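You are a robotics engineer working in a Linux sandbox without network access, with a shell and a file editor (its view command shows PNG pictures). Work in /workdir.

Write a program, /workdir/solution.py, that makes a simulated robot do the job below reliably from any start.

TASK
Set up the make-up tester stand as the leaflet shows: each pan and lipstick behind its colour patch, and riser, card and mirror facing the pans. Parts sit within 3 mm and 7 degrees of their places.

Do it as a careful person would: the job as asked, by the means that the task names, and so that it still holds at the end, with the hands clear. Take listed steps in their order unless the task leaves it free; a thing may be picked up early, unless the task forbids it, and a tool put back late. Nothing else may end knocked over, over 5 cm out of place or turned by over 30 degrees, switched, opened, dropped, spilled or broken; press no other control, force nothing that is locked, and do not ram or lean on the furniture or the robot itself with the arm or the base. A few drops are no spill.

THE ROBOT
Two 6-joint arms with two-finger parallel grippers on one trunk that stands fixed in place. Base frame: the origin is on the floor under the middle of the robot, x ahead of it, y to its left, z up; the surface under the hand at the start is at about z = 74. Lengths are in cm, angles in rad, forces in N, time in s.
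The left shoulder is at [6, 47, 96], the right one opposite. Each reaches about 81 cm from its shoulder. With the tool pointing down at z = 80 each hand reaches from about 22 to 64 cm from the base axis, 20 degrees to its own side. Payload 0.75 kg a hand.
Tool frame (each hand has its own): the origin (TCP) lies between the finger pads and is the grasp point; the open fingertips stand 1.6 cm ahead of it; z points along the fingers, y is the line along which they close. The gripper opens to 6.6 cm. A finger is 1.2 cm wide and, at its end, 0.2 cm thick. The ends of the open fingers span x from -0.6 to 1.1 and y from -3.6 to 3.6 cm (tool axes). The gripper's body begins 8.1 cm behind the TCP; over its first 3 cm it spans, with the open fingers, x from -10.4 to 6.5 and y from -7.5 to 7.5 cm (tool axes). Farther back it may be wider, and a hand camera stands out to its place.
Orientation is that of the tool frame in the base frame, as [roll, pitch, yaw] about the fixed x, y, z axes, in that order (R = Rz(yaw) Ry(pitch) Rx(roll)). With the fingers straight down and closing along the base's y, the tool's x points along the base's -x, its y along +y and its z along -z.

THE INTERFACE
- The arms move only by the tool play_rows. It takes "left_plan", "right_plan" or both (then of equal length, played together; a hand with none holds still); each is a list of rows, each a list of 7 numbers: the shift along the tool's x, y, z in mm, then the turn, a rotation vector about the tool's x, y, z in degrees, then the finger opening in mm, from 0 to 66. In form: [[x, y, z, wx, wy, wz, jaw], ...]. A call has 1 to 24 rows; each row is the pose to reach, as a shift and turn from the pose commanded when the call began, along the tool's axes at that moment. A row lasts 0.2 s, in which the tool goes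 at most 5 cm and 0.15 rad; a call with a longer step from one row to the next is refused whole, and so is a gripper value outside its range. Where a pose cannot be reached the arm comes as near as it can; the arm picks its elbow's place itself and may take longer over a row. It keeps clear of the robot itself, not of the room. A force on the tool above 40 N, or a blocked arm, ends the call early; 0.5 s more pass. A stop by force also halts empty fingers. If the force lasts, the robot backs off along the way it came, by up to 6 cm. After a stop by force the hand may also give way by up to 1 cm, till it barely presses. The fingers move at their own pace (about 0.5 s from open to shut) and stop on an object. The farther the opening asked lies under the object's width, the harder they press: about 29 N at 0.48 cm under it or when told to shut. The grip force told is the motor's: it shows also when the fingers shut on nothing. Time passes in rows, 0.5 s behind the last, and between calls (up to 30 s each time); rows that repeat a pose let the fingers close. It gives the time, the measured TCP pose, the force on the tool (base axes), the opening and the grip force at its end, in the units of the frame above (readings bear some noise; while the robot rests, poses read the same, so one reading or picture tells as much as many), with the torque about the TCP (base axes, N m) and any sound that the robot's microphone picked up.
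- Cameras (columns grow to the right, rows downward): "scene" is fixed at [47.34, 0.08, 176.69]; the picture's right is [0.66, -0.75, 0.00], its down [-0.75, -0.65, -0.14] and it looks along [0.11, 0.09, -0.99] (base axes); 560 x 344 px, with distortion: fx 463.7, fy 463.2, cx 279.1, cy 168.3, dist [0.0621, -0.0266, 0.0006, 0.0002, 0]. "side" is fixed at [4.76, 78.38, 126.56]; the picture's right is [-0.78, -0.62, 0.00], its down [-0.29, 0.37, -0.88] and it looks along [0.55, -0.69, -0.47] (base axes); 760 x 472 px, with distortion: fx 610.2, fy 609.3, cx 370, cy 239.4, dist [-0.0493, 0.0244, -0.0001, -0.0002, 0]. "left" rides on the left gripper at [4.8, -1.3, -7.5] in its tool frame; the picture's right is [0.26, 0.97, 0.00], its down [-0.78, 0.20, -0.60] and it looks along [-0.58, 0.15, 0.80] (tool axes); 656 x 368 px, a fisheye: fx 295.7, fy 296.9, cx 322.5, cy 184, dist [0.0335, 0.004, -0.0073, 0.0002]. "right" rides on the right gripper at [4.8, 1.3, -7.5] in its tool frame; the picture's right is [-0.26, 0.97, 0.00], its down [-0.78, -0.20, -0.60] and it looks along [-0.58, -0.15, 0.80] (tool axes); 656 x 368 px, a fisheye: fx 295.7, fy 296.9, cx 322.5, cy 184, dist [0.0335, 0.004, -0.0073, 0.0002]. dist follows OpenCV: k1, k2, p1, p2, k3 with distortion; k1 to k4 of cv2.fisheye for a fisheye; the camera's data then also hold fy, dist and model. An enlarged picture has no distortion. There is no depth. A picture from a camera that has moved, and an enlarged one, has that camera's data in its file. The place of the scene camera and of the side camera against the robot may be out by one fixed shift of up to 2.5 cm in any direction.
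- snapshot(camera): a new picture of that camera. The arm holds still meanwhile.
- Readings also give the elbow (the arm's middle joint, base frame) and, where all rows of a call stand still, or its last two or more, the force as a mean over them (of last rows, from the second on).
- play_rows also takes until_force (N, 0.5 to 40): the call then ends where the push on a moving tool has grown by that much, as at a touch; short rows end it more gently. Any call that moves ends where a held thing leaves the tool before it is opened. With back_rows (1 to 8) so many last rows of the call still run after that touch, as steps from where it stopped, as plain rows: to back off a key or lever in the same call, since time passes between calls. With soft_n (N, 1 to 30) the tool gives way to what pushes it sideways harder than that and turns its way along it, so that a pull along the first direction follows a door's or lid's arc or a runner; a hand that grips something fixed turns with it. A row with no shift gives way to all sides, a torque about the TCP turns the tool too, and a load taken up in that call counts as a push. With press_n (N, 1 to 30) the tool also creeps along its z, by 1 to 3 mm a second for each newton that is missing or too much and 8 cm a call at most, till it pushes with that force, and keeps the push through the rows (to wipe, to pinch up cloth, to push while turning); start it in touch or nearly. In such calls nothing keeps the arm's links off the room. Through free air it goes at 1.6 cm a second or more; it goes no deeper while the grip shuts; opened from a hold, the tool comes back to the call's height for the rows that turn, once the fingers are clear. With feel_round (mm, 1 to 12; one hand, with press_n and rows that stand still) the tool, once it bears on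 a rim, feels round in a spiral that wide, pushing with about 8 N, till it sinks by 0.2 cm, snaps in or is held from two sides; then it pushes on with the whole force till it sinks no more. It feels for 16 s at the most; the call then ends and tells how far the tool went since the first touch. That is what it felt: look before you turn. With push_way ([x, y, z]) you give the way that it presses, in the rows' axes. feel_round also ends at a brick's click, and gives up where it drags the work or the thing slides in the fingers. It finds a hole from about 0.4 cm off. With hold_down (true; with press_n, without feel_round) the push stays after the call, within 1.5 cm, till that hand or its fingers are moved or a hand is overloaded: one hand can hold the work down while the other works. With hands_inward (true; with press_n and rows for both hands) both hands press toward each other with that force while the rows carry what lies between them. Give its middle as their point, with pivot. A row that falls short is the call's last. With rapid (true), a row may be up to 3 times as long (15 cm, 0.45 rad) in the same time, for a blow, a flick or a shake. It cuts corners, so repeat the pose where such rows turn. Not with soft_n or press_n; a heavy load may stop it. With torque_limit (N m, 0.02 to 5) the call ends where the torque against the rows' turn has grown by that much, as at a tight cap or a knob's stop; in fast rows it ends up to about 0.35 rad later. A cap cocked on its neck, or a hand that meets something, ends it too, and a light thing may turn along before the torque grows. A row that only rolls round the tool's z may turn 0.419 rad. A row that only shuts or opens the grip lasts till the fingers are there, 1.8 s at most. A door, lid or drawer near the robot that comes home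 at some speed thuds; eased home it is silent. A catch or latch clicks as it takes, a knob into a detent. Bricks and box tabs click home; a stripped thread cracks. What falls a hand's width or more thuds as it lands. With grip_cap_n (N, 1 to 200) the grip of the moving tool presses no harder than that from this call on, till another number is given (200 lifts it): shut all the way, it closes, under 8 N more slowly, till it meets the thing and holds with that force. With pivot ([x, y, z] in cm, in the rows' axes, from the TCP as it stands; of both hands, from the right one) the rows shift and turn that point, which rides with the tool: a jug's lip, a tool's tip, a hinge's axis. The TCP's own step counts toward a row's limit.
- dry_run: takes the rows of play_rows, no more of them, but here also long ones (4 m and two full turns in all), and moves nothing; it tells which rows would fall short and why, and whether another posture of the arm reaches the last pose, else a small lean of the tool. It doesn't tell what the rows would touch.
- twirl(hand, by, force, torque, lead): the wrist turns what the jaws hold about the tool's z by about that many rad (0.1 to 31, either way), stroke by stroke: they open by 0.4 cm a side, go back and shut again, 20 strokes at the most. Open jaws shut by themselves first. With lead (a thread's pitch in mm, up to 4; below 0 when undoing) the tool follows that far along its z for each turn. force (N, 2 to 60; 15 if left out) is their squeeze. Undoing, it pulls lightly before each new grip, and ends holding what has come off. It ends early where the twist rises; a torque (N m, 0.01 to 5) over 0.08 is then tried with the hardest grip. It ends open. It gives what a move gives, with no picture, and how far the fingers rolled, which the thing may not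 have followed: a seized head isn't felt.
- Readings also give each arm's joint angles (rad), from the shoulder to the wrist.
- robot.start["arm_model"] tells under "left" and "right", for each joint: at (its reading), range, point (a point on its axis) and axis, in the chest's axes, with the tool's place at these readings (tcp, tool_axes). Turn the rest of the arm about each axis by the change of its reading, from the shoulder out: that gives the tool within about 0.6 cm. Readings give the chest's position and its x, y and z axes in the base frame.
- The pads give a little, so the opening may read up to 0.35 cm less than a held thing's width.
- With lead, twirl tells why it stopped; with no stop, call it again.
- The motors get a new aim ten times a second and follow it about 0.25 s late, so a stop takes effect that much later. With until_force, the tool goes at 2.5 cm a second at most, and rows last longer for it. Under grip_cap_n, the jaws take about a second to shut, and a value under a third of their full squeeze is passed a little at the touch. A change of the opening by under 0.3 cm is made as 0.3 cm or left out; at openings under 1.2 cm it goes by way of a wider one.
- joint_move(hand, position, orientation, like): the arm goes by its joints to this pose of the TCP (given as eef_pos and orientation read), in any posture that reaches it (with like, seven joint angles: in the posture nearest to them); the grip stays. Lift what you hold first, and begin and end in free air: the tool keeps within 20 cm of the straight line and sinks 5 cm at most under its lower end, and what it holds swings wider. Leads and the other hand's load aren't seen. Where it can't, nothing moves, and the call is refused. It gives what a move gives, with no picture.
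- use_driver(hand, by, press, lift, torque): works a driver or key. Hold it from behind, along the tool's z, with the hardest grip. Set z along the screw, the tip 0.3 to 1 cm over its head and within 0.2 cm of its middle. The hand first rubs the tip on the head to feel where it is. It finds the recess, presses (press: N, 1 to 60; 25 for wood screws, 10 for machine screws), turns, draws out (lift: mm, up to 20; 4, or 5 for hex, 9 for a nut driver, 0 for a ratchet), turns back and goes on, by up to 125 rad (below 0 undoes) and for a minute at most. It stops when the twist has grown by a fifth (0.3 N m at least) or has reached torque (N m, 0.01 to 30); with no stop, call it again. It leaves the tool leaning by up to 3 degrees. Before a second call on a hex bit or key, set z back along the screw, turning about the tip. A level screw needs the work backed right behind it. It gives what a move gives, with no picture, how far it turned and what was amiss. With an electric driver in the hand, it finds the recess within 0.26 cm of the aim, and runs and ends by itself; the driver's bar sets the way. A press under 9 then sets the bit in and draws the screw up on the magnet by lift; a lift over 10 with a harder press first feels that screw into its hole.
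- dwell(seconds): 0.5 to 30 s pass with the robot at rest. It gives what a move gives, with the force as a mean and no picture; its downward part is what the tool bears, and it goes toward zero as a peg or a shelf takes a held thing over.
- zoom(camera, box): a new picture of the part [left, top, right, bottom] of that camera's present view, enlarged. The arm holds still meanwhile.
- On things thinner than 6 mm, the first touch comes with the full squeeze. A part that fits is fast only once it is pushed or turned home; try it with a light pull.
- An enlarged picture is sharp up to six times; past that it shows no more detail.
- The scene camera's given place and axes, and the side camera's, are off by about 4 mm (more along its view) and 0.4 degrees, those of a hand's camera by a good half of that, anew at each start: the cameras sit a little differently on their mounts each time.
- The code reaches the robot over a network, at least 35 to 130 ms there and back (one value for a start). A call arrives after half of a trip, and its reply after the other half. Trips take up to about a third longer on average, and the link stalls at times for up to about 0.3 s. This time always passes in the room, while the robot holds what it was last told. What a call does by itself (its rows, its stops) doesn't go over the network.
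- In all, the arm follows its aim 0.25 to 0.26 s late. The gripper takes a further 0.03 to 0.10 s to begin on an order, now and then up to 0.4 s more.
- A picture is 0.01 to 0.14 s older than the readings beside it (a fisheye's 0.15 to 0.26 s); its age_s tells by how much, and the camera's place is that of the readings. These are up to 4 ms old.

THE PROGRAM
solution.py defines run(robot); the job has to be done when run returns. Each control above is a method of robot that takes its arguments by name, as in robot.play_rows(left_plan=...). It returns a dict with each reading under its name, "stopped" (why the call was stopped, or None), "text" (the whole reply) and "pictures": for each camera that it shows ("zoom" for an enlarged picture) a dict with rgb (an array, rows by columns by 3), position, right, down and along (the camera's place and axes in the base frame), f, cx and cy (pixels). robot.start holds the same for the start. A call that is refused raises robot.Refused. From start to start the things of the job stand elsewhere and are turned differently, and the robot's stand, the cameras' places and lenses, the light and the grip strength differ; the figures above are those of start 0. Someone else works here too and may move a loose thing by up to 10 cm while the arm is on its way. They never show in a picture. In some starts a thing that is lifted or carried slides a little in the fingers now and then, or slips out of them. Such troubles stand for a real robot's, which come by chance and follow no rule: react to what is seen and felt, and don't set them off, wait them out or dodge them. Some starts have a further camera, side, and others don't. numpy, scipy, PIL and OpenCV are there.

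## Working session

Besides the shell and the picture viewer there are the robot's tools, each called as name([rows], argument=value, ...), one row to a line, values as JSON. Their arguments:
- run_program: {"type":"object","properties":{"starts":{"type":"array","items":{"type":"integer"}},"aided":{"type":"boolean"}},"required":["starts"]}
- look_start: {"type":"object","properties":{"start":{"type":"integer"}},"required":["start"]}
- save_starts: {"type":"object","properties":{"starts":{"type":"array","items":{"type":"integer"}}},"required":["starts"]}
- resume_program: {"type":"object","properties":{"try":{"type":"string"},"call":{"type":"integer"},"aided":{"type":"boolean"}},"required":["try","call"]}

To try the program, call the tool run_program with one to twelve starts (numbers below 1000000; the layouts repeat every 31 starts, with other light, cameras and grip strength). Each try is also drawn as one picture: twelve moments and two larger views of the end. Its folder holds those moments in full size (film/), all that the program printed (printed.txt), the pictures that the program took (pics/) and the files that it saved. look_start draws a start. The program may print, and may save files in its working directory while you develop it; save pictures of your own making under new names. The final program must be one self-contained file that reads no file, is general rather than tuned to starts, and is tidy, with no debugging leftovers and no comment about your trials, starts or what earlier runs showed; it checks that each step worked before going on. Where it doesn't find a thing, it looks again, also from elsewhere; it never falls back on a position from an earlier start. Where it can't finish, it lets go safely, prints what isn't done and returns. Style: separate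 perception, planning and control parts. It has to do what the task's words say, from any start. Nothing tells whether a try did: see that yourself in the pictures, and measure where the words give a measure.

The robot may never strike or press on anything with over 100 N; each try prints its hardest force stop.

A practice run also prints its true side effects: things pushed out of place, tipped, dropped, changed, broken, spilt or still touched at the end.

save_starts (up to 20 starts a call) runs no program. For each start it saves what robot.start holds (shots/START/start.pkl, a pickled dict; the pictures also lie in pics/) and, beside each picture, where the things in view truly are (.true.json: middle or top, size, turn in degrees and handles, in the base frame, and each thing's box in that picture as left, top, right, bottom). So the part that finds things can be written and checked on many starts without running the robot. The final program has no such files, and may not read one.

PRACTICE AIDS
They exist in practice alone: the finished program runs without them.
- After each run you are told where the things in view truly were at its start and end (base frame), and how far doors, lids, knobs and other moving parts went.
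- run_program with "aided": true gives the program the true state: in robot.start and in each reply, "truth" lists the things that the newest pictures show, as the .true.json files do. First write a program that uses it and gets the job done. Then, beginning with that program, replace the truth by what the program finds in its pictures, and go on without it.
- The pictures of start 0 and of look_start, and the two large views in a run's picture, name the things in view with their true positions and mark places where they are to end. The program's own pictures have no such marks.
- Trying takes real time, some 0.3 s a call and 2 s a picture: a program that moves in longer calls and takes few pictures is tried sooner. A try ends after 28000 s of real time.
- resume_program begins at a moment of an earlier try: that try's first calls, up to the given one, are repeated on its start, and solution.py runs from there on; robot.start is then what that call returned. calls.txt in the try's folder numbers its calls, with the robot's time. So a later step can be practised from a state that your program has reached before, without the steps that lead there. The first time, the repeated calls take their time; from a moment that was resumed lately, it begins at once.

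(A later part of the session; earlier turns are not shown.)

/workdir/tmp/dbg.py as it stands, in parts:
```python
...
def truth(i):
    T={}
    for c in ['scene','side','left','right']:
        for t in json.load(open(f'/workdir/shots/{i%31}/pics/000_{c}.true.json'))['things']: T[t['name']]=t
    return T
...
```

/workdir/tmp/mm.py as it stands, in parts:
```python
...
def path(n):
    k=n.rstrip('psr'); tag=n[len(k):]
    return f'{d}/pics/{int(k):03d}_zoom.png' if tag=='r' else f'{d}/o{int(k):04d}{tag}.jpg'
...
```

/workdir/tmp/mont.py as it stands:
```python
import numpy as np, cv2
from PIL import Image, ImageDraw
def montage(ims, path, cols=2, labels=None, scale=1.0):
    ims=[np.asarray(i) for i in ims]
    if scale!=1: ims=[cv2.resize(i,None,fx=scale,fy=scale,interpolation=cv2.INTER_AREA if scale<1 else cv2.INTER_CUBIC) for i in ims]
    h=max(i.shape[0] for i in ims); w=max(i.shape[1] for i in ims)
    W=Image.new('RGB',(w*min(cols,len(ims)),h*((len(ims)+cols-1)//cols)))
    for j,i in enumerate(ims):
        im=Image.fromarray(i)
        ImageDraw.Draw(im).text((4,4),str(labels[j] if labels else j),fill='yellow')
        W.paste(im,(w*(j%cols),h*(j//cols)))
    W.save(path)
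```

```bash
cd /workdir; cat src/p50_planning.py src/p60_control.py
```

```text
# ---------------------------------------------------------------------------
# Planning
# ---------------------------------------------------------------------------

STANDOFF, HOVER = 6.0, 2.0
GRASP_ROOM, RELEASE_ROOM = 2.0, 0.7
MEETING_AT = (40, 0, 99)
BLOCKED = 100.0


def room_bodies(scene, without=()):
    wall = [] if scene.leaflet.pose is None else [(WALL, scene.leaflet.pose)]
    return [TABLE, TRUNK, *wall, *scene.bodies(without)]


class Obstacles:
    """Bodies to keep clear of."""

    def __init__(self, bodies):
        self.bodies = bodies
        self.middles = np.array([carry(pose, shape.middle) for shape, pose in bodies])
        self.radii = np.array([shape.radius for shape, _ in bodies])

    def crowding(self, shape, pose, least, ample):
        """A cost for each body that comes nearer to the shape than ample; BLOCKED if nearer than least."""
        near = length(self.middles - carry(pose, shape.middle)) < self.radii + shape.radius + ample
        gaps = np.array([gap_between(shape, pose, *self.bodies[index], ample) for index in np.flatnonzero(near)])
        return (((ample - gaps) / (ample - least)) ** 2 + BLOCKED * (gaps < least)).sum()

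    def hand_cost(self, arm, tool, opening, finger_room=(0.02, 0.7)):
        return (self.crowding(finger_shape(round(opening, 1)), tool, *finger_room)
                + self.crowding(palm_shape(arm.chain.side), tool, 0.4, 2.5))

    def arm_cost(self, arm, joints, opening, finger_room=(0.02, 0.7)):
        forearm, tool = arm.calibration.frames(joints)
        return self.hand_cost(arm, tool, opening, finger_room) + self.crowding(FOREARM, forearm, 1, 3)


def strain(arm, tools):
    """A cost of coming near the joints' limits at these poses of the tool; BLOCKED if one is out of reach."""
    room = math.inf
    for tool in tools:
        room = min(room, arm.chain.room(arm.calibration.solve(tool)))
        if room < 0:
            return BLOCKED
    return 8 * max(0.35 - room, 0) ** 2


class Stop:
    """An arm picks a part up from a seat, or sets it down there."""

    def __init__(self, arm, grasp, seat, picking, obstacles):
        self.arm, self.grasp, self.seat, self.obstacles = arm, grasp, seat, obstacles
        self.opening = min(grasp.width + (GRASP_ROOM if picking else RELEASE_ROOM), 6.6)
        tool = seat.pose @ grasp.pose
        self.tools = [tool, shifted(z=seat.depth + HOVER) @ tool, tool @ shifted(z=-STANDOFF)]
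        self.strain = strain(arm, self.tools)

    def cost(self):
        cost = self.strain
        for tool, opening, weight in zip(self.tools, (self.opening, self.grasp.width, self.opening), (1, 0.5, 0.5)):
            if cost < BLOCKED:
                crowding = self.obstacles.arm_cost(self.arm, self.arm.calibration.solve(tool), opening)
                cost += crowding if crowding >= BLOCKED else weight * crowding
        return cost


def stops(arms, part, seat, picking, obstacles):
    """For each arm and grasp, the stops within reach: one for each turn after which the part looks the same."""
    seats = [seat.turned(turn) for turn in part.turns]
    every = {(arm, grasp): [Stop(arm, grasp, one, picking, obstacles) for one in seats]
             for arm in arms for grasp in part.grasps}
    return {key: [stop for stop in options if stop.strain < BLOCKED] for key, options in every.items()}


def cheapest(options, trials=60):
    """The cost and the steps of the cheapest of options, which lists (fixed cost, steps); BLOCKED and None if none is free."""
    best, best_cost = None, BLOCKED
    for bound, fixed, steps in sorted(((fixed + sum(step.strain for step in steps), fixed, steps)
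                                       for fixed, steps in options), key=lambda entry: entry[0]):
        trials -= best is not None
        if bound >= best_cost or trials < 0:
            break
        cost = fixed
        for step in steps:
            cost += step.cost if cost < best_cost else 0
        if cost < best_cost:
            best, best_cost = steps, cost
    return best_cost, best


def direct_leg(picks, places, trials=60):
    """The best pick and place with the same arm and grasp."""
    return cheapest([(grasp.cost, (pick, place)) for arm, grasp in picks
                     for pick in picks[arm, grasp] for place in places[arm, grasp]], trials)


def free_stops(options):
    """The best free stop of each arm and grasp."""
    best = (cheapest([(0, (stop,)) for stop in some], 2)[1] for some in options.values())
    return [steps[0] for steps in best if steps]


def table_leg(scene, part, arms, picks, places, obstacles):
    """The best pick and place that leave the part on the table where it can be taken straight to its place."""
    def reachers(options):
        return {arm for (arm, _), some in options.items() if some}

    def remoteness(spot):
        return 0.1 * length(spot - part.pose[:2, 3]) + sum(
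            min((max(length(spot - arm.chain.shoulder[:2]) - 50, 0) ** 2 / 20 for arm in reachers(options)), default=0)
            for options in (picks, places))

    table = ConvexHull(scene.trodden).equations
    spots = [spot for spot in np.mgrid[24:84:2.5, -36:60:2.5].reshape(2, -1).T
             if (table[:, :2] @ spot + table[:, 2]).max() < -1.5]
    spots = (spot for spot in sorted(spots, key=remoteness)
             if obstacles.crowding(SPOT, standing(*spot, 0), 0.1, 0.2) == 0)
    best_cost, best = BLOCKED, None
    for count, spot in enumerate(itertools.islice(spots, 12)):
        for yaw in range(count * 20 % 45, part.period, 45):
            seat = Seat(None, standing(*spot, yaw))
            if obstacles.crowding(part.shape, seat.pose @ shifted(z=0.6), 0.3, 0.5) == 0:
                first, leg = direct_leg(picks, stops(reachers(picks) | reachers(places), part, seat, False, obstacles), 5)
                second = direct_leg(stops(reachers(picks) | reachers(places), part, seat, True, obstacles), places, 5)[0] if leg else 0
                if first + second < best_cost:
                    best_cost, best = first + second, leg
        if best_cost < 1.5 + 0.5 * count:
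            break
    return best_cost, best


class Meeting:
    """The arm of one stop hands a part over to that of another, which takes it turned about its axis by turn."""
    strain = 0.0

    def __init__(self, give, take, turn, poses, strains):
        self.give, self.take, self.turn, self.poses, self.strains = give, take, turn, poses, strains
        self.pose = None

    def cost(self):
        give, take = self.give, self.take
        cost = 0
        for back in (0, STANDOFF / 2):
            for staying, moving, frame in ((give, take, self.turn), (take, give, inverse(self.turn))):
                hand = Obstacles([(shape, staying.grasp.pose)
                                  for shape in (finger_shape(round(staying.grasp.width, 1)), palm_shape(staying.arm.chain.side))])
                tool = frame @ moving.grasp.pose @ shifted(z=-back)
                cost += hand.hand_cost(moving.arm, tool, moving.grasp.width + GRASP_ROOM, (0.5, 2.5))
                if cost >= BLOCKED:
                    return cost
        costs = (self.strains(give.arm, give.grasp, 0) + self.strains(take.arm, take.grasp, round(yaw_of(self.turn)))
                 + [lean_of(pose) / 60 for pose in self.poses])
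        self.pose = self.poses[np.argmin(costs)]
        return cost / 2 + costs.min()


def passing_leg(part, picks, places):
    """The best pick by one arm, place by the other and meeting of the two."""
    poses = [standing(*MEETING_AT[:2], yaw, MEETING_AT[2]) @ turned('x', nod) @ turned('y', sway) @ shifted(*-part.shape.middle)
             for yaw in range(0, 360, 30) for nod in (-35, 0, 35) for sway in (-35, 0, 35)]

    @functools.cache
    def strains(arm, grasp, yaw):
        tools = [pose @ turned('z', yaw) @ grasp.pose for pose in poses]
        return np.array([strain(arm, [tool, tool @ shifted(z=-STANDOFF - 2)]) + 0.1 * abs(arm.calibration.solve(tool)[3])
                         for tool in tools])

    return cheapest([(give.grasp.cost + take.grasp.cost + give.cost + take.cost - give.strain - take.strain, (give, take, Meeting(give, take, turn, poses, strains)))
                     for give, take in itertools.product(free_stops(picks), free_stops(places))
                     if give.arm is not take.arm for turn in part.turns[::2]], 150)


def plan(scene, part, arms):
    """The next steps for a part: a pick, a place and maybe a meeting between them. None if there is no way."""
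    obstacles = Obstacles(room_bodies(scene, [part, *scene.load(part)]))
    picks, places = stops(arms, part, part.seat, True, obstacles), stops(arms, part, part.home, False, obstacles)
    cost, steps = direct_leg(picks, places)
    if cost > 3.5:
        other_cost, other = passing_leg(part, picks, places) if part.stand else table_leg(scene, part, arms, picks, places, obstacles)
        if other_cost + 1.5 < cost:
            cost, steps = other_cost, other
    return cost, steps


def route(arm, goal, obstacles):
    """Postures that lead from where the arm is to the joints goal, raised and drawn back as far as is needed."""
    def aside(joints, rise, back):
        tool = arm.calibration.frames(joints)[1]
        inward = unit((arm.chain.shoulder - tool[:3, 3]) * (1, 1, 0))
        return np.clip(arm.calibration.solve(shifted(*back * inward + (0, 0, rise)) @ tool), *arm.chain.limits.T)

    def cost_at(joints):
        cost = obstacles.arm_cost(arm, joints, arm.width if arm.load else max(arm.width, arm.jaw), (0.1, 1.5))
        if arm.load:
            cost += obstacles.crowding(arm.load.shape, arm.calibration.frames(joints)[1] @ arm.load.offset, 0.2, 1.8)
        return cost

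    best, best_cost = None, math.inf
    for rise, back in sorted(itertools.product((0, 3, 6, 10, 15, 21), (0, 5, 11)), key=sum):
        corners = [arm.joints, aside(arm.joints, rise, back), aside(goal, rise, back), goal] if rise + back else [arm.joints, goal]
        cost = 0.04 * (rise + back)
        for joints in (start + share * (end - start) for start, end in zip(corners, corners[1:])
                       for share in np.linspace(0, 1, int(arm.chain.travel(start, end) / 2.5) + 2)[1:]):
            cost += max(cost_at(joints) - 0.2, 0) if cost < best_cost else 0
        if cost < best_cost:
            best, best_cost = corners[1:], cost
    return best


def viewing(arm, target, distance, slant):
    """The tool's pose from which its camera sees the target, looking down at it by slant from the plumb line."""
    ahead = np.subtract(target, arm.chain.shoulder)
    sight = turned('z', math.degrees(math.atan2(ahead[1], ahead[0]))) @ turned('y', 180 - slant)
    return shifted(*target) @ sight @ shifted(z=-distance) @ turned('y', 12) @ shifted(*-arm.mount[:3, 3])


# ---------------------------------------------------------------------------
# Control
# ---------------------------------------------------------------------------

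WIDE_BOX = [100, 0, 550, 200]
STILL = 0.0005


class Trouble(Exception):
    """A step did not work out."""


def eased(count):
    share = np.arange(1, count + 1) / count
    return share - 0.6 * np.sin(2 * np.pi * share) / (2 * np.pi)


class Arm:
    """One arm with its hand and camera. aim is the posture whose pose was commanded last."""

    def __init__(self, robot, name):
        self.robot, self.name = robot, name
        self.chain = Chain(robot.start['arm_model'][name], robot.start['chest position'])
        self.read(robot.start)
        self.calibration, self.band = Calibration(self.chain, self.joints), DeadBand()
        self.aim, self.ways, self.jaw = self.joints, np.zeros(6), 6.6
        self.load = self.grasp = None
        self.mount = mount_from_fingers(self.zoom(WIDE_BOX), self.chain.tool(self.joints), round(self.width, 1))

    def read(self, reply):
        """Takes the joints from the readings, refined by the finer reading of the tool's place."""
        joints = np.array(reply[f'{self.name}_joint angles'])[JOINTS]
        slope = self.chain.jacobian(joints)[:3]
        miss = carry(inverse(self.chain.tool(joints)), reply[f'{self.name}_eef_pos'])
        self.joints = joints + np.linalg.solve(slope.T @ slope + 400 * np.eye(6), slope.T @ miss)
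        self.width = reply[f'{self.name}_gripper_width']

    @property
    def pose(self):
        return self.calibration.frames(self.joints)[1]

    def bodies(self, loaded=True):
        """The forearm, the hand and, if loaded, what it holds."""
        forearm, tool = self.calibration.frames(self.joints)
        fingers = finger_shape(round(self.grasp.width if self.load else self.width, 1))
        bodies = [(FOREARM, forearm), (palm_shape(self.chain.side), tool), (fingers, tool)]
        return [*bodies, (self.load.shape, self.load.pose)] if self.load and loaded else bodies

    def zoom(self, box):
        return self.robot.zoom(camera=self.name, box=box)['pictures']['zoom']

    def view(self, points=None):
        """A new view from the hand's camera: a wide one, or one of these points."""
        self.calibration.move_to(self.joints)
        camera = self.pose @ self.mount
        plain = self.robot.start['pictures'][self.name]
        view = View(self.zoom(WIDE_BOX if points is None else box_around(plain, carry(inverse(camera), points))))
        view.pose = camera
        return view

    def play(self, aims, **options):
        """Commands these postures in turn."""
        postures, last = [], self.aim
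        for aim in aims:
            step = six_of(inverse(self.chain.tool(last)) @ self.chain.tool(aim))
            postures += list(np.linspace(last, aim, int(max(length(step[:3]) / 4.3, length(step[3:]) / 0.13)) + 2)[1:])
            last = aim
        for first in range(0, len(postures), 24):
            batch, back = postures[first:first + 24], inverse(self.chain.tool(self.aim))
            steps = [six_of(back @ self.chain.tool(aim)) for aim in batch]
            rows = [np.r_[10 * step[:3], np.degrees(step[3:]), 10 * self.jaw].round(4).tolist() for step in steps]
            reply = self.robot.play_rows(**{f'{self.name}_plan': rows}, **options)
            self.read(reply)
            self.aim = batch[-1]
            if reply['stopped']:
                self.aim, self.ways = self.joints, np.zeros(6)
                self.band.blur(2)
            if self.load and self.jaw == 0 and self.width < 0.4 * self.grasp.width:
                part, self.load = self.load, None
                part.put(None)
                raise Trouble(f'the {part.name} slipped out of the fingers')
            if reply['stopped']:
                raise Trouble(f"the {self.name} arm was stopped: {reply['stopped']}")

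    def follow(self, path, free=True):
        """Leads the joints along a path of postures. In free air it learns from where they come to rest."""
        start, last, ways, aims = self.joints, self.joints, np.zeros(6), []
        for posture in path:
            moving = np.abs(posture - last) > STILL
            ways = np.where(moving, np.sign(posture - last), ways)
            if not aims and (ways != self.ways).any():
                aims.append(last + self.band.lead(0.9 * ways))
            last = np.where(moving, posture, last)
            aims.append(last + self.band.lead(ways))
        self.ways = ways
        self.band.blur(length(last - start))
        self.play(aims + aims[-1:])
        if free:
            self.aim = self.aim - self.band.learn(ways, last - self.joints, self.chain.jacobian(self.joints))

    def sweep(self, corners):
        """Goes through these postures at an even pace, starting and ending gently."""
        corners = np.array([self.joints, *corners])
        marks = np.cumsum([0, *(self.chain.travel(*pair) + 1e-3 for pair in zip(corners, corners[1:]))])
        at = marks[-1] * eased(int(marks[-1] / 2.5) + 3)
        self.follow(np.column_stack([np.interp(at, marks, column) for column in corners.T]))

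    def straight(self, pose, pace=1.2, free=True):
        """Takes the tool to pose in a straight line, by about pace a row."""
        start = self.pose
        step = six_of(inverse(start) @ pose)
        count = int((length(step[:3]) + 12 * length(step[3:])) / pace) + 2
        self.follow([self.calibration.solve(between(start, pose, share)) for share in eased(count)], free)

    def home_in(self, pose, within, tries=3, tip=FINGERTIP):
        """Takes the tool to pose and corrects till the readings have it within this distance, on the level."""
        for _ in range(tries):
            self.straight(pose)
            miss = carry(self.pose, tip) - carry(pose, tip)
            if length(miss * (1, 1, 0.4)) < within:
                break

    def set_jaw(self, opening, **options):
        self.jaw = min(opening, 6.6)
        self.play([self.aim] * 3, **options)
```

```bash
cd /workdir; cat src/p70_job.py; cat tmp/dev.py; cat tmp/dbg.py; cat tmp/mm.py; cat solution.py
```

```text
# ---------------------------------------------------------------------------
# The job
# ---------------------------------------------------------------------------

# Places on the table to look at, each with the slant of the look.
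LOOKOUTS = [(44, 34, 12), (44, -6, 12), (56, -13, 35), (57, 36, 28), (40, 14, 12), (50, -16, 20), (48, 44, 25),
            (38, -14, 5), (36, 28, 5), (62, -4, 40), (52, 2, 30), (64, 44, 38), (64, -22, 42)]
ABOVE_MOUTH = 0.35


class Job:
    def __init__(self, robot):
        self.robot, self.scene = robot, Scene()
        self.arms = [Arm(robot, name) for name in ('left', 'right')]

    def other(self, arm):
        return self.arms[arm is self.arms[0]]

    def travel(self, arm, tool):
        goal = np.clip(arm.calibration.solve(tool), *arm.chain.limits.T)
        arm.sweep(route(arm, goal, Obstacles(room_bodies(self.scene) + self.other(arm).bodies())))

    def park(self, arm):
        """Takes the arm aside, to where its camera can watch the base."""
        eye = np.array([31, -40 * arm.chain.side, 108])
        x, y, z = carry(self.scene.base.pose, (0, 0, 4)) - eye
        sight = turned('z', math.degrees(math.atan2(y, x))) @ turned('y', math.degrees(math.atan2(math.hypot(x, y), z)))
        tool = shifted(*eye) @ sight @ turned('y', 15) @ shifted(*-arm.mount[:3, 3])
        if length(six_of(inverse(arm.pose) @ tool) * (1, 1, 1, 40, 40, 40)) > 4:
            self.travel(arm, tool)

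    def look(self, arm, points=None, searches=(14, 8, 4, 3)):
        view = arm.view(points)
        return view, align(view, arm, self.scene, self.other(arm).bodies(), searches)

    def look_at_load(self, arm, twice):
        """Finds the part in the arm's fingers; twice adds the other hand's view."""
        part, views = arm.load, [self.look(arm)[0]]
        if twice:
            around = np.array(list(itertools.product((-7, 7), (-7, 7), (-3, 7)))) + part.pose[:3, 3]
            views.append(self.look(self.other(arm), around, (24, 12, 6, 3, 3))[0])
        return fit_part(views, part, play_in_fingers(part), [*self.scene.bodies(), *arm.bodies(loaded=False)])

    def survey(self):
        """Finds the base, calibrates both arms on it and finds all other things."""
        scene = self.scene
        for arm in self.arms:
            arm.sweep([arm.chain.solve(shifted(20, -58 * arm.chain.side, 102) @ turned('y', 180))])
        plain = self.robot.start['pictures']['scene']
        box = box_around(plain, carry(inverse(camera_pose(plain)), np.clip(WORK_AREA, (36, -10, 0), (74, 44, 200))))
        view = View(self.robot.zoom(camera='scene', box=box)['pictures']['zoom'])
        play = moved_spread(spread(z=1.5, rx=0.3, ry=0.3), inverse(view.pose) @ shifted(*WORK_AREA.mean(0)))
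        for thing in (scene.base, scene.leaflet):
            if fit := search(view, scene, thing, camera_spread=play if thing is scene.base else None):
                scene.settle(thing, fit.pose)
        for arm, slants in zip(self.arms, ((22, 10, 35), (48, 55, 42))):
            for slant in slants:
                target = (52, 15, TABLE_Z) if scene.base.pose is None else scene.base.pose[:3, 3]
                self.travel(arm, viewing(arm, target, 34, slant))
                view = arm.view()
                if anchor(view, arm, scene):
                    align(view, arm, scene)
                    break
            else:
                raise Trouble('the base was not found')
            self.park(arm)
        self.find_missing()

    def find_missing(self):
        """Looks at one place of the table after the other till all things are found."""
        for x, y, slant in LOOKOUTS:
            if not self.scene.missing:
                break
            arm = self.arms[y < 5]
            self.park(self.other(arm))
            self.travel(arm, viewing(arm, (x, y, TABLE_Z), 32, slant))
            view, _ = self.look(arm, searches=(24, 14, 8, 4, 3))
            search_all(view, self.scene, riders_of(arm))

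    def locate(self, arm, part, doubt):
        """Looks at a part that the arm is about to take."""
        holder = part.parent if isinstance(part.parent, Arm) else None
        if holder is None:
            part.root.doubt = max(part.root.doubt, doubt * (part.root is not self.scene.base))
        view, fits = self.look(arm)
        if holder:
            others = [*self.scene.bodies(), *arm.bodies(), *holder.bodies(loaded=False)]
            fits[part] = fit_part([view], part, spread(doubt, doubt, doubt, 1.5, 1.5, 1.5), others)
        if not (part in fits and fits[part].good):
            if holder is None:
                part.root.put(None)
                search_all(view, self.scene, riders_of(arm))
            raise Trouble(f'the {part.name} is not where it was')

    def take(self, arm, part, grasp):
        """Goes to the part and shuts the fingers on it."""
        opening = min(grasp.width + GRASP_ROOM, 6.6)
        arm.jaw = min(opening + 1, 6.6)
        for _ in range(3):
            self.travel(arm, part.pose @ grasp.pose @ shifted(z=-STANDOFF))
            self.locate(arm, part, 0.6)
            if length((inverse(arm.pose) @ part.pose @ grasp.pose)[:2, 3]) < 0.7:
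                break
        arm.jaw = opening
        arm.home_in(part.pose @ grasp.pose @ shifted(z=-1.3), 0.3, 2)
        self.locate(arm, part, 0.3)
        arm.home_in(part.pose @ grasp.pose, 0.13)
        arm.set_jaw(0)
        if abs(arm.width + 0.07 - grasp.width) > 0.12 + 0.1 * grasp.width:
            arm.set_jaw(opening)
            arm.straight(arm.pose @ shifted(z=-STANDOFF))
            raise Trouble(f'the fingers missed the {part.name}')
        part.put(centred(part.pose, arm.pose, grasp), arm)
        arm.load, arm.grasp = part, grasp

    def pick(self, part, stop):
        self.park(self.other(stop.arm))
        part.offset = stop.seat.offset
        self.take(stop.arm, part, stop.grasp)
        stop.arm.straight(shifted(z=stop.seat.depth + HOVER) @ stop.arm.pose)

    def hand_over(self, part, meeting):
        giver, taker = meeting.give.arm, meeting.take.arm
        self.travel(giver, meeting.pose @ inverse(part.offset))
        self.look_at_load(giver, False)
        part.offset = part.offset @ meeting.turn
        self.take(taker, part, meeting.take.grasp)
        giver.load = None
        giver.set_jaw(meeting.give.grasp.width + GRASP_ROOM)
        giver.straight(giver.pose @ shifted(z=-STANDOFF - 2))
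        self.park(giver)

    def lower(self, arm, part, seat, aside):
        """Lines the held part up over the seat and lowers it. Tells whether it went in."""
        def tool_at(height):
            return shifted(z=height) @ seat.pose @ shifted(*aside) @ inverse(part.offset)

        def miss():
            return part.pose[:3, 3] - carry(seat.pose, (*aside, 0))

        for _ in range(4):
            arm.home_in(tool_at(seat.depth + ABOVE_MOUTH), 0.05 if seat.depth else 0.2, tip=part.offset[:3, 3])
            self.look_at_load(arm, seat.depth > 0)
            print('   miss', miss().round(2), round(lean_of(part.pose), 1))
            if seat.depth == 0 or length(miss()[:2]) < 0.07 and lean_of(part.pose) < 1.5:
                break
        for height in ([seat.depth - 0.6] if seat.depth > 1 else []) + [-0.15]:
            arm.straight(tool_at(height), 0.4, free=False)
            print('   sunk', miss().round(2))
            if miss()[2] > max(height + 0.4, 0.3, 0.4 * seat.depth):
                return False
        self.look_at_load(arm, False)
        print('   seen', miss().round(2), round(lean_of(part.pose), 1))
        return miss()[2] < max(0.3, 0.4 * seat.depth)

    def set_down(self, part, stop):
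        arm, seat = stop.arm, stop.seat
        self.travel(arm, shifted(z=seat.depth + HOVER) @ seat.pose @ inverse(part.offset))
        self.look_at_load(arm, False)
        for aside in [(0, 0), (0, 0), *circle(0.13, 4)]:
            if self.lower(arm, part, seat, aside):
                break
            arm.straight(shifted(z=seat.depth + 0.8) @ seat.pose @ inverse(part.offset))
        else:
            raise Trouble(f'the {part.name} did not go in')
        arm.load = None
        arm.set_jaw(stop.opening)
        part.put(seat.pose, seat.host)
        arm.straight(arm.pose @ shifted(z=-STANDOFF))
        if seat.host is part.home.host:
            part.done = True
            view, _ = self.look(arm)
            fit = fit_part([view], part, spread(0.08, 0.08, 0.3, 2, 2, 2), [*self.scene.bodies([part]), *arm.bodies()])
            print('   left', (part.pose - seat.pose)[:3, 3].round(2), round(lean_of(part.pose), 1), f'{fit.share:.2f} {fit.fill:.2f}')
            part.put(seat.pose, seat.host)
            part.doubt = 0.1

    def install(self, part):
        for _ in range(4):
            try:
                self.find_missing()
                if part.pose is None or part.home.host.pose is None:
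                    raise Trouble(f'the {part.name} was not found')
                cost, steps = plan(self.scene, part, self.arms)
                if steps is None:
                    print('no way', part.name)
                    return
                print(part.name, 'cost', round(cost, 2), [(s.arm.name, round(180 - lean_of(s.grasp.pose))) for s in steps[:2]], len(steps))
                self.pick(part, steps[0])
                for meeting in steps[2:]:
                    self.hand_over(part, meeting)
                self.set_down(part, steps[1])
            except Trouble as trouble:
                print('TROUBLE', trouble)
                if any(arm.load for arm in self.arms):
                    raise
            if part.done:
                return


def centred(pose, tool, grasp):
    """Where a part at pose comes to lie when the fingers shut on it: their faces bring its own in line."""
    held = inverse(tool) @ pose
    meant = inverse(grasp.pose)
    point = carry(grasp.pose, FINGERTIP)
    error = vector_of(held[:3, :3] @ meant[:3, :3].T) * (0, 1, 0)
    rotation = rotation_of(error) @ meant[:3, :3]
    return tool @ rigid(rotation, carry(held, point) * (1, 0, 1) - rotation @ point)


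def run(robot):
    job = Job(robot)
    job.survey()
    for part in job.scene.parts:
        job.install(part)
    for arm in job.arms:
        job.park(arm)
from dbg import *
import sol,time,os
NAMES={'base':'white tester base','riser':'black lipstick riser','big brush':'big blusher brush','slim brush':'slim eyeshadow brush'}
def tname(n): return NAMES.get(n) or n.replace('rose','pink').replace(' pan',' eyeshadow pan').replace(' lipstick',' tester lipstick')
def short(n): return n.replace(' lipstick','L').replace(' pan','P')
class Spy:
    def __init__(s,robot,n=0): s.r=robot; s.start=robot.start; s.Refused=robot.Refused; s.n=n
    def __getstate__(s): return {'n':s.n,'start':s.start}
    def __setstate__(s,d): s.__dict__.update(d)
    def __getattr__(s,k):
        if k.startswith('__') or k=='r': raise AttributeError(k)
        f=getattr(s.r,k)
        def g(**a):
            s.n+=1; r=f(**a)
            if k=='zoom': s.pic=dict(r['pictures']['zoom'])
            elif r['stopped']: print('  STOPPED',s.n,r['stopped'],'|',r['text'][:200])
            return r
        return g
def dump(name,obj):
    with open(name,'ab') as f: pickle.dump(obj,f)
def load(name):
    out=[]
    with open(name,'rb') as f:
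        while True:
            try: out.append(pickle.load(f))
            except EOFError: return out
def hook(spy,save=True):
    old=sol.align; oldp=sol.fit_part; olds=sol.search_all; oldv=sol.View.__init__; oldi=sol.Job.install
    def init(self,p): oldv(self,p); self.n=spy.n
    sol.View.__init__=init
    def show(view,bodies,others,tag):
        if save: Image.fromarray(overlay(view,bodies,[TABLE,*others])).save(f'o{view.n:04d}{tag}.jpg',quality=88)
    def align(view,arm,scene,others=(),*a,**k):
        before=arm.pose; t=time.time()
        fits=old(view,arm,scene,others,*a,**k)
        d=six_of(inverse(before)@arm.pose)
        print(f'  look {view.n} {arm.name[0]} {length(d[:3]):.2f}cm {np.degrees(length(d[3:])):.1f}d',' '.join(f"{short(t.name)}:{f.share:.1f}/{f.fill:.1f}/{f.seen}" for t,f in fits.items() if f.seen>=30 and (not f.good or t is scene.base)),f'{time.time()-t:.1f}s')
        dump('looks.pkl',dict(n=view.n,arm=arm.name,cam=view.pose,tool=arm.pose,width=arm.width,load=arm.load and (arm.load.name,arm.load.pose),fits={t.name:(f.pose,f.seen,f.share,f.fill) for t,f in fits.items()}))
        show(view,[(t.shape,f.pose) for t,f in fits.items()],[*arm.bodies(),*others],'')
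        return fits
    def fit_part(views,part,play,others):
        before=part.pose; f=oldp(views,part,play,others); d=six_of(inverse(before)@f.pose)
        print(f'  part {[v.n for v in views]} {f.share:.2f}/{f.fill:.2f}/{f.seen}',d[:3].round(2),np.degrees(d[3:]).round(1))
        dump('looks.pkl',dict(part=part.name,ns=[v.n for v in views],pose=f.pose,before=before))
        for v in views: show(v,[(part.shape,f.pose)],others,'p')
        return f
    def search_all(view,scene,riders=()):
        t=time.time(); m=scene.missing; olds(view,scene,riders); new=[x for x in m if x.pose is not None]
        print('  found',view.n,' '.join(f'{short(x.name)}({x.pose[0,3]:.1f},{x.pose[1,3]:.1f},{yaw_of(x.pose):.0f})' for x in new),f'{time.time()-t:.1f}s')
        show(view,scene.bodies(),[(s,view.pose@p) for s,p in riders],'s')
    def install(job,part):
        if not part.done:
            print('==',part.name,'call',spy.n,flush=True); pickle.dump(job,open(f'job{spy.n}.pkl','wb'))
        return oldi(job,part)
    sol.align=align; sol.fit_part=fit_part; sol.search_all=search_all; sol.Job.install=install
def resumed(robot,path):
    job=pickle.load(open(path,'rb')); spy=job.robot; spy.r=robot; spy.Refused=robot.Refused; hook(spy); return job
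import sys; sys.path.insert(0,'/workdir/tmp')
import pickle, json, glob
from sol import *
from mont import montage
from PIL import Image
np.set_printoptions(precision=2,suppress=True,linewidth=170)
def overlay(view,bodies,others=(),scale=1,edges=True,gamma=0.8):
    im=np.uint8(255*np.clip(view.image/1.25,0,1)**gamma)
    im=cv2.resize(im,None,fx=scale,fy=scale,interpolation=cv2.INTER_CUBIC) if scale!=1 else im.copy()
    for i,(sh,po) in enumerate(bodies):
        o=visible_outline(view,sh,po,[b for j,b in enumerate(bodies) if j!=i]+list(others))
        if not len(o.points): continue
        u=view.pixels(carry(po,o.points)); px,n,w=find_edges(view,o,po,3)
        good=(w>0.2)&(np.abs(((px-u)*n).sum(1))<1.6)
        for p,g in zip((u+.5)*scale-.5,good):
            cv2.circle(im,(int(p[0]*16),int(p[1]*16)),10,(0,255,0) if g else (255,0,0),-1,cv2.LINE_AA,4)
    return im
def truth(i):
    T={}
    for c in ['scene','side','left','right']:
        for t in json.load(open(f'/workdir/shots/{i%31}/pics/000_{c}.true.json'))['things']: T[t['name']]=t
    return T
def tpose(t): return standing(*t['centre'][:2],t['yaw'])
def toolpose(r,h): return rigid(Rotation.from_euler('xyz',r[h+'_orientation']).as_matrix(),r[h+'_eef_pos'])
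import sys,glob
sys.path.insert(0,'/workdir/tmp')
from mont import *
d=glob.glob('/workdir/runs/%03d_start%s'%(int(sys.argv[1]),sys.argv[2]))[0]
ns=sys.argv[3:]
def path(n):
    k=n.rstrip('psr'); tag=n[len(k):]
    return f'{d}/pics/{int(k):03d}_zoom.png' if tag=='r' else f'{d}/o{int(k):04d}{tag}.jpg'
ims=[np.asarray(Image.open(path(n)).convert('RGB')) for n in ns]
montage(ims,'/workdir/tmp/m.png',cols=3 if len(ns)!=4 else 2,labels=ns,scale=0.7 if len(ns)>2 else 1)
import sys; sys.path.insert(0,'/workdir/tmp')
from dev import *
def run(robot):
    robot=Spy(robot); hook(robot); job=Job(robot); job.survey()
    pickle.dump(job,open('survey.pkl','wb')); print('missing',[t.name for t in job.scene.missing])
```

```bash
cd /workdir; cat runs/015_start0/printed.txt; ls runs/015_start0 | head -50; cat runs/015_start22/printed.txt
```

```text
  look 9 l 0.14cm 0.3d base:0.9/1.0/574 0.1s
  look 13 r 0.01cm 0.0d base:1.0/0.9/713 0.1s
  look 16 l 0.85cm 0.7d base:0.9/0.9/223 0.1s
  found 16 greenP(54.1,39.0,55) blueP(38.5,33.9,20) purpleP(64.2,42.0,-14) pinkP(40.8,39.8,110) brownP(47.4,31.0,1) orangeP(54.6,31.3,10) goldP(60.4,30.6,-7) riser(71.7,52.5,15) 2.2s
  look 19 r 0.22cm 0.6d base:0.8/0.9/432 orangeP:0.3/0.2/43 riser:0.1/0.0/169 0.3s
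  found 19 holder(55.1,-15.7,-72) purpleL(38.5,-1.3,57) orangeL(37.9,-7.3,62) roseL(46.7,-10.6,73) 1.8s
  look 21 r 0.18cm 0.6d base:0.8/1.0/253 mirror:0.4/0.1/161 0.4s
  found 21 greyP(79.5,-30.1,14) redL(41.8,-7.3,21) 0.7s
  look 24 l 0.63cm 0.3d base:0.8/1.0/289 riser:0.0/0.4/50 0.2s
  found 24  0.1s
  look 26 l 0.23cm 0.6d base:0.8/0.9/665 greyP:0.0/0.5/112 mirror:0.3/0.7/148 0.5s
  found 26 foot(64.6,-15.8,83) 0.4s
missing []
calls.txt
film
film.png
looks.pkl
o0009.jpg
o0013.jpg
o0016.jpg
o0016s.jpg
o0019.jpg
o0019s.jpg
o0021.jpg
o0021s.jpg
o0024.jpg
o0024s.jpg
o0026.jpg
o0026s.jpg
pics
printed.txt
solution.py
survey.pkl
  look 9 l 0.07cm 0.2d base:1.0/1.0/569 0.1s
  look 13 r 0.08cm 0.2d base:1.0/0.9/616 0.1s
  look 16 l 0.18cm 0.2d base:0.7/0.9/143 0.1s
  found 16 greenP(56.3,41.2,25) blueP(41.4,33.4,-3) purpleP(65.8,44.3,27) pinkP(47.7,32.0,5) brownP(41.5,28.2,48) orangeP(56.3,31.6,-9) goldP(60.9,32.2,-2) greyP(40.6,43.4,77) riser(40.3,12.9,-79) 2.3s
  look 19 r 0.05cm 0.3d base:0.7/0.9/459 0.3s
  found 19 holder(56.5,-12.6,-102) purpleL(50.0,-14.8,8) orangeL(39.8,-5.5,12) roseL(40.6,-1.2,17) 1.4s
  look 21 r 0.33cm 0.4d base:0.8/0.8/286 mirror:0.5/0.1/179 0.4s
  found 21 foot(68.4,-16.1,118) redL(44.8,-5.8,-5) 0.5s
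missing []
```

```bash
cd /workdir; python3 tmp/mm.py 15 0 9r 13r 16r 19r 21r 26r; python3 - <<'E'
import sys; sys.path.insert(0,'/workdir/tmp')
from dbg import *
T=truth(0)
for k,t in T.items(): print(k,t.get('centre'),t.get('yaw'),t.get('size'))
E
```

```text
white tester base [54.0, 14.5, 76.1] -94.0 [24.0, 16.4, 4.2]
black lipstick riser [39.1, 9.6, 75.4] -94.0 [16.0, 3.4, 2.8]
blue eyeshadow pan [39.6, 33.1, 74.7] -70.0 [2.7, 2.7, 1.5]
grey eyeshadow pan [40.9, 28.2, 74.7] -74.0 [2.7, 2.7, 1.5]
brown eyeshadow pan [48.6, 30.8, 74.7] -81.0 [2.7, 2.7, 1.5]
pink eyeshadow pan [42.0, 39.2, 74.7] -69.0 [2.7, 2.7, 1.5]
orange eyeshadow pan [55.6, 31.0, 74.7] 11.0 [2.7, 2.7, 1.5]
green eyeshadow pan [55.1, 38.6, 74.7] 54.0 [2.7, 2.7, 1.5]
gold eyeshadow pan [61.3, 30.4, 74.7] 174.0 [2.7, 2.7, 1.5]
purple eyeshadow pan [65.0, 41.6, 74.7] -102.0 [2.7, 2.7, 1.5]
orange tester lipstick [38.9, -7.3, 77.7] -117.0 [1.9, 1.9, 7.3]
purple tester lipstick [39.6, -1.2, 77.7] -62.0 [1.9, 1.9, 7.3]
red tester lipstick [42.9, -7.1, 77.7] -68.0 [1.9, 1.9, 7.3]
pink tester lipstick [47.6, -10.5, 77.7] -108.0 [1.9, 1.9, 7.3]
big blusher brush [54.4, -10.2, 80.9] -72.0 [2.5, 2.4, 13.0]
slim eyeshadow brush [55.8, -14.5, 80.7] -72.0 [0.9, 0.9, 12.5]Traceback (most recent call last):
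  File "/workdir/tmp/mm.py", line 9, in <module>
    ims=[np.asarray(Image.open(path(n)).convert('RGB')) for n in ns]
                    ~~~~~~~~~~^^^^^^^^^
    fp = builtins.open(filename, "rb")
FileNotFoundError: [Errno 2] No such file or directory: '/workdir/runs/015_start0/pics/009_zoom.png'
```

View /workdir/tmp/m.png

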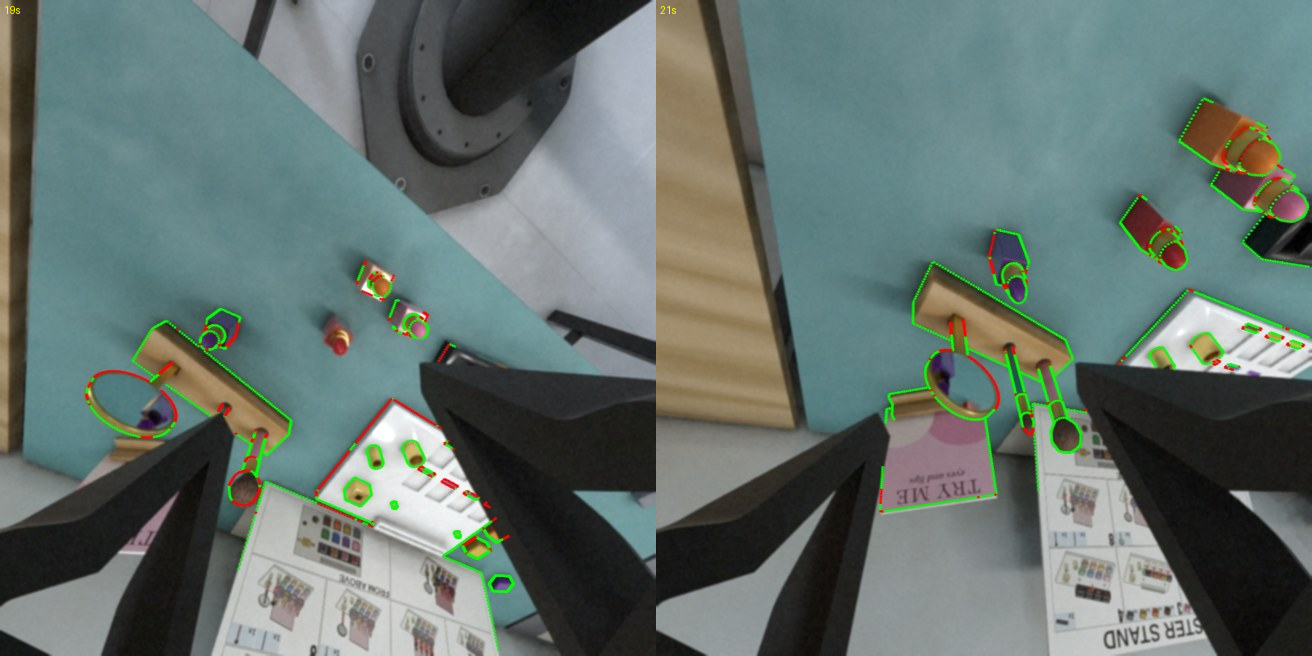

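```bash
cd /workdir; ls runs/015_start0/pics; cat runs/015_start0/calls.txt | cut -c1-150; ls runs
```

```text
000_left.json
000_left.png
000_right.json
000_right.png
000_scene.json
000_scene.png
000_side.json
000_side.png
001_zoom.json
001_zoom.png
002_zoom.json
002_zoom.png
007_zoom.json
007_zoom.png
011_zoom.json
011_zoom.png
017_zoom.json
017_zoom.png
021_zoom.json
021_zoom.png
025_zoom.json
025_zoom.png
028_zoom.json
028_zoom.png
032_zoom.json
032_zoom.png
035_zoom.json
035_zoom.png
1 0.3 s zoom
2 0.4 s zoom
3 5.0 s play_rows
4 10.3 s play_rows
5 11.7 s play_rows
6 11.8 s zoom
7 20.1 s play_rows
8 21.3 s play_rows
9 21.3 s zoom
10 26.4 s play_rows
11 31.8 s play_rows
12 34.5 s play_rows
13 34.6 s zoom
14 40.8 s play_rows
15 43.8 s play_rows
16 43.8 s zoom
17 49.2 s play_rows
18 53.8 s play_rows
19 53.8 s zoom
20 59.0 s play_rows
21 59.0 s zoom
22 64.0 s play_rows
23 67.5 s play_rows
24 67.6 s zoom
25 72.0 s play_rows
26 72.0 s zoom
003_start0
004_start0
005_start0
006_start21
006_start22
007_start0
008_start1
008_start29
009_start2
009_start3
010_start2
011_start2
012_start12
012_start16
012_start22
012_start25
012_start29
012_start7
013_start0
014_start0
015_start0
015_start22
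```

```bash
cd /workdir; python3 - <<'E'
import sys; sys.path.insert(0,'/workdir/tmp')
from dbg import *
ims=[np.asarray(Image.open(f'runs/015_start0/pics/{n}_zoom.png').convert('RGB')) for n in ('011','017','021','025','028','035')]
montage(ims,'/workdir/tmp/m.png',cols=3,labels=list('abcdef'),scale=0.8)
E
```

```text
(no output)
```

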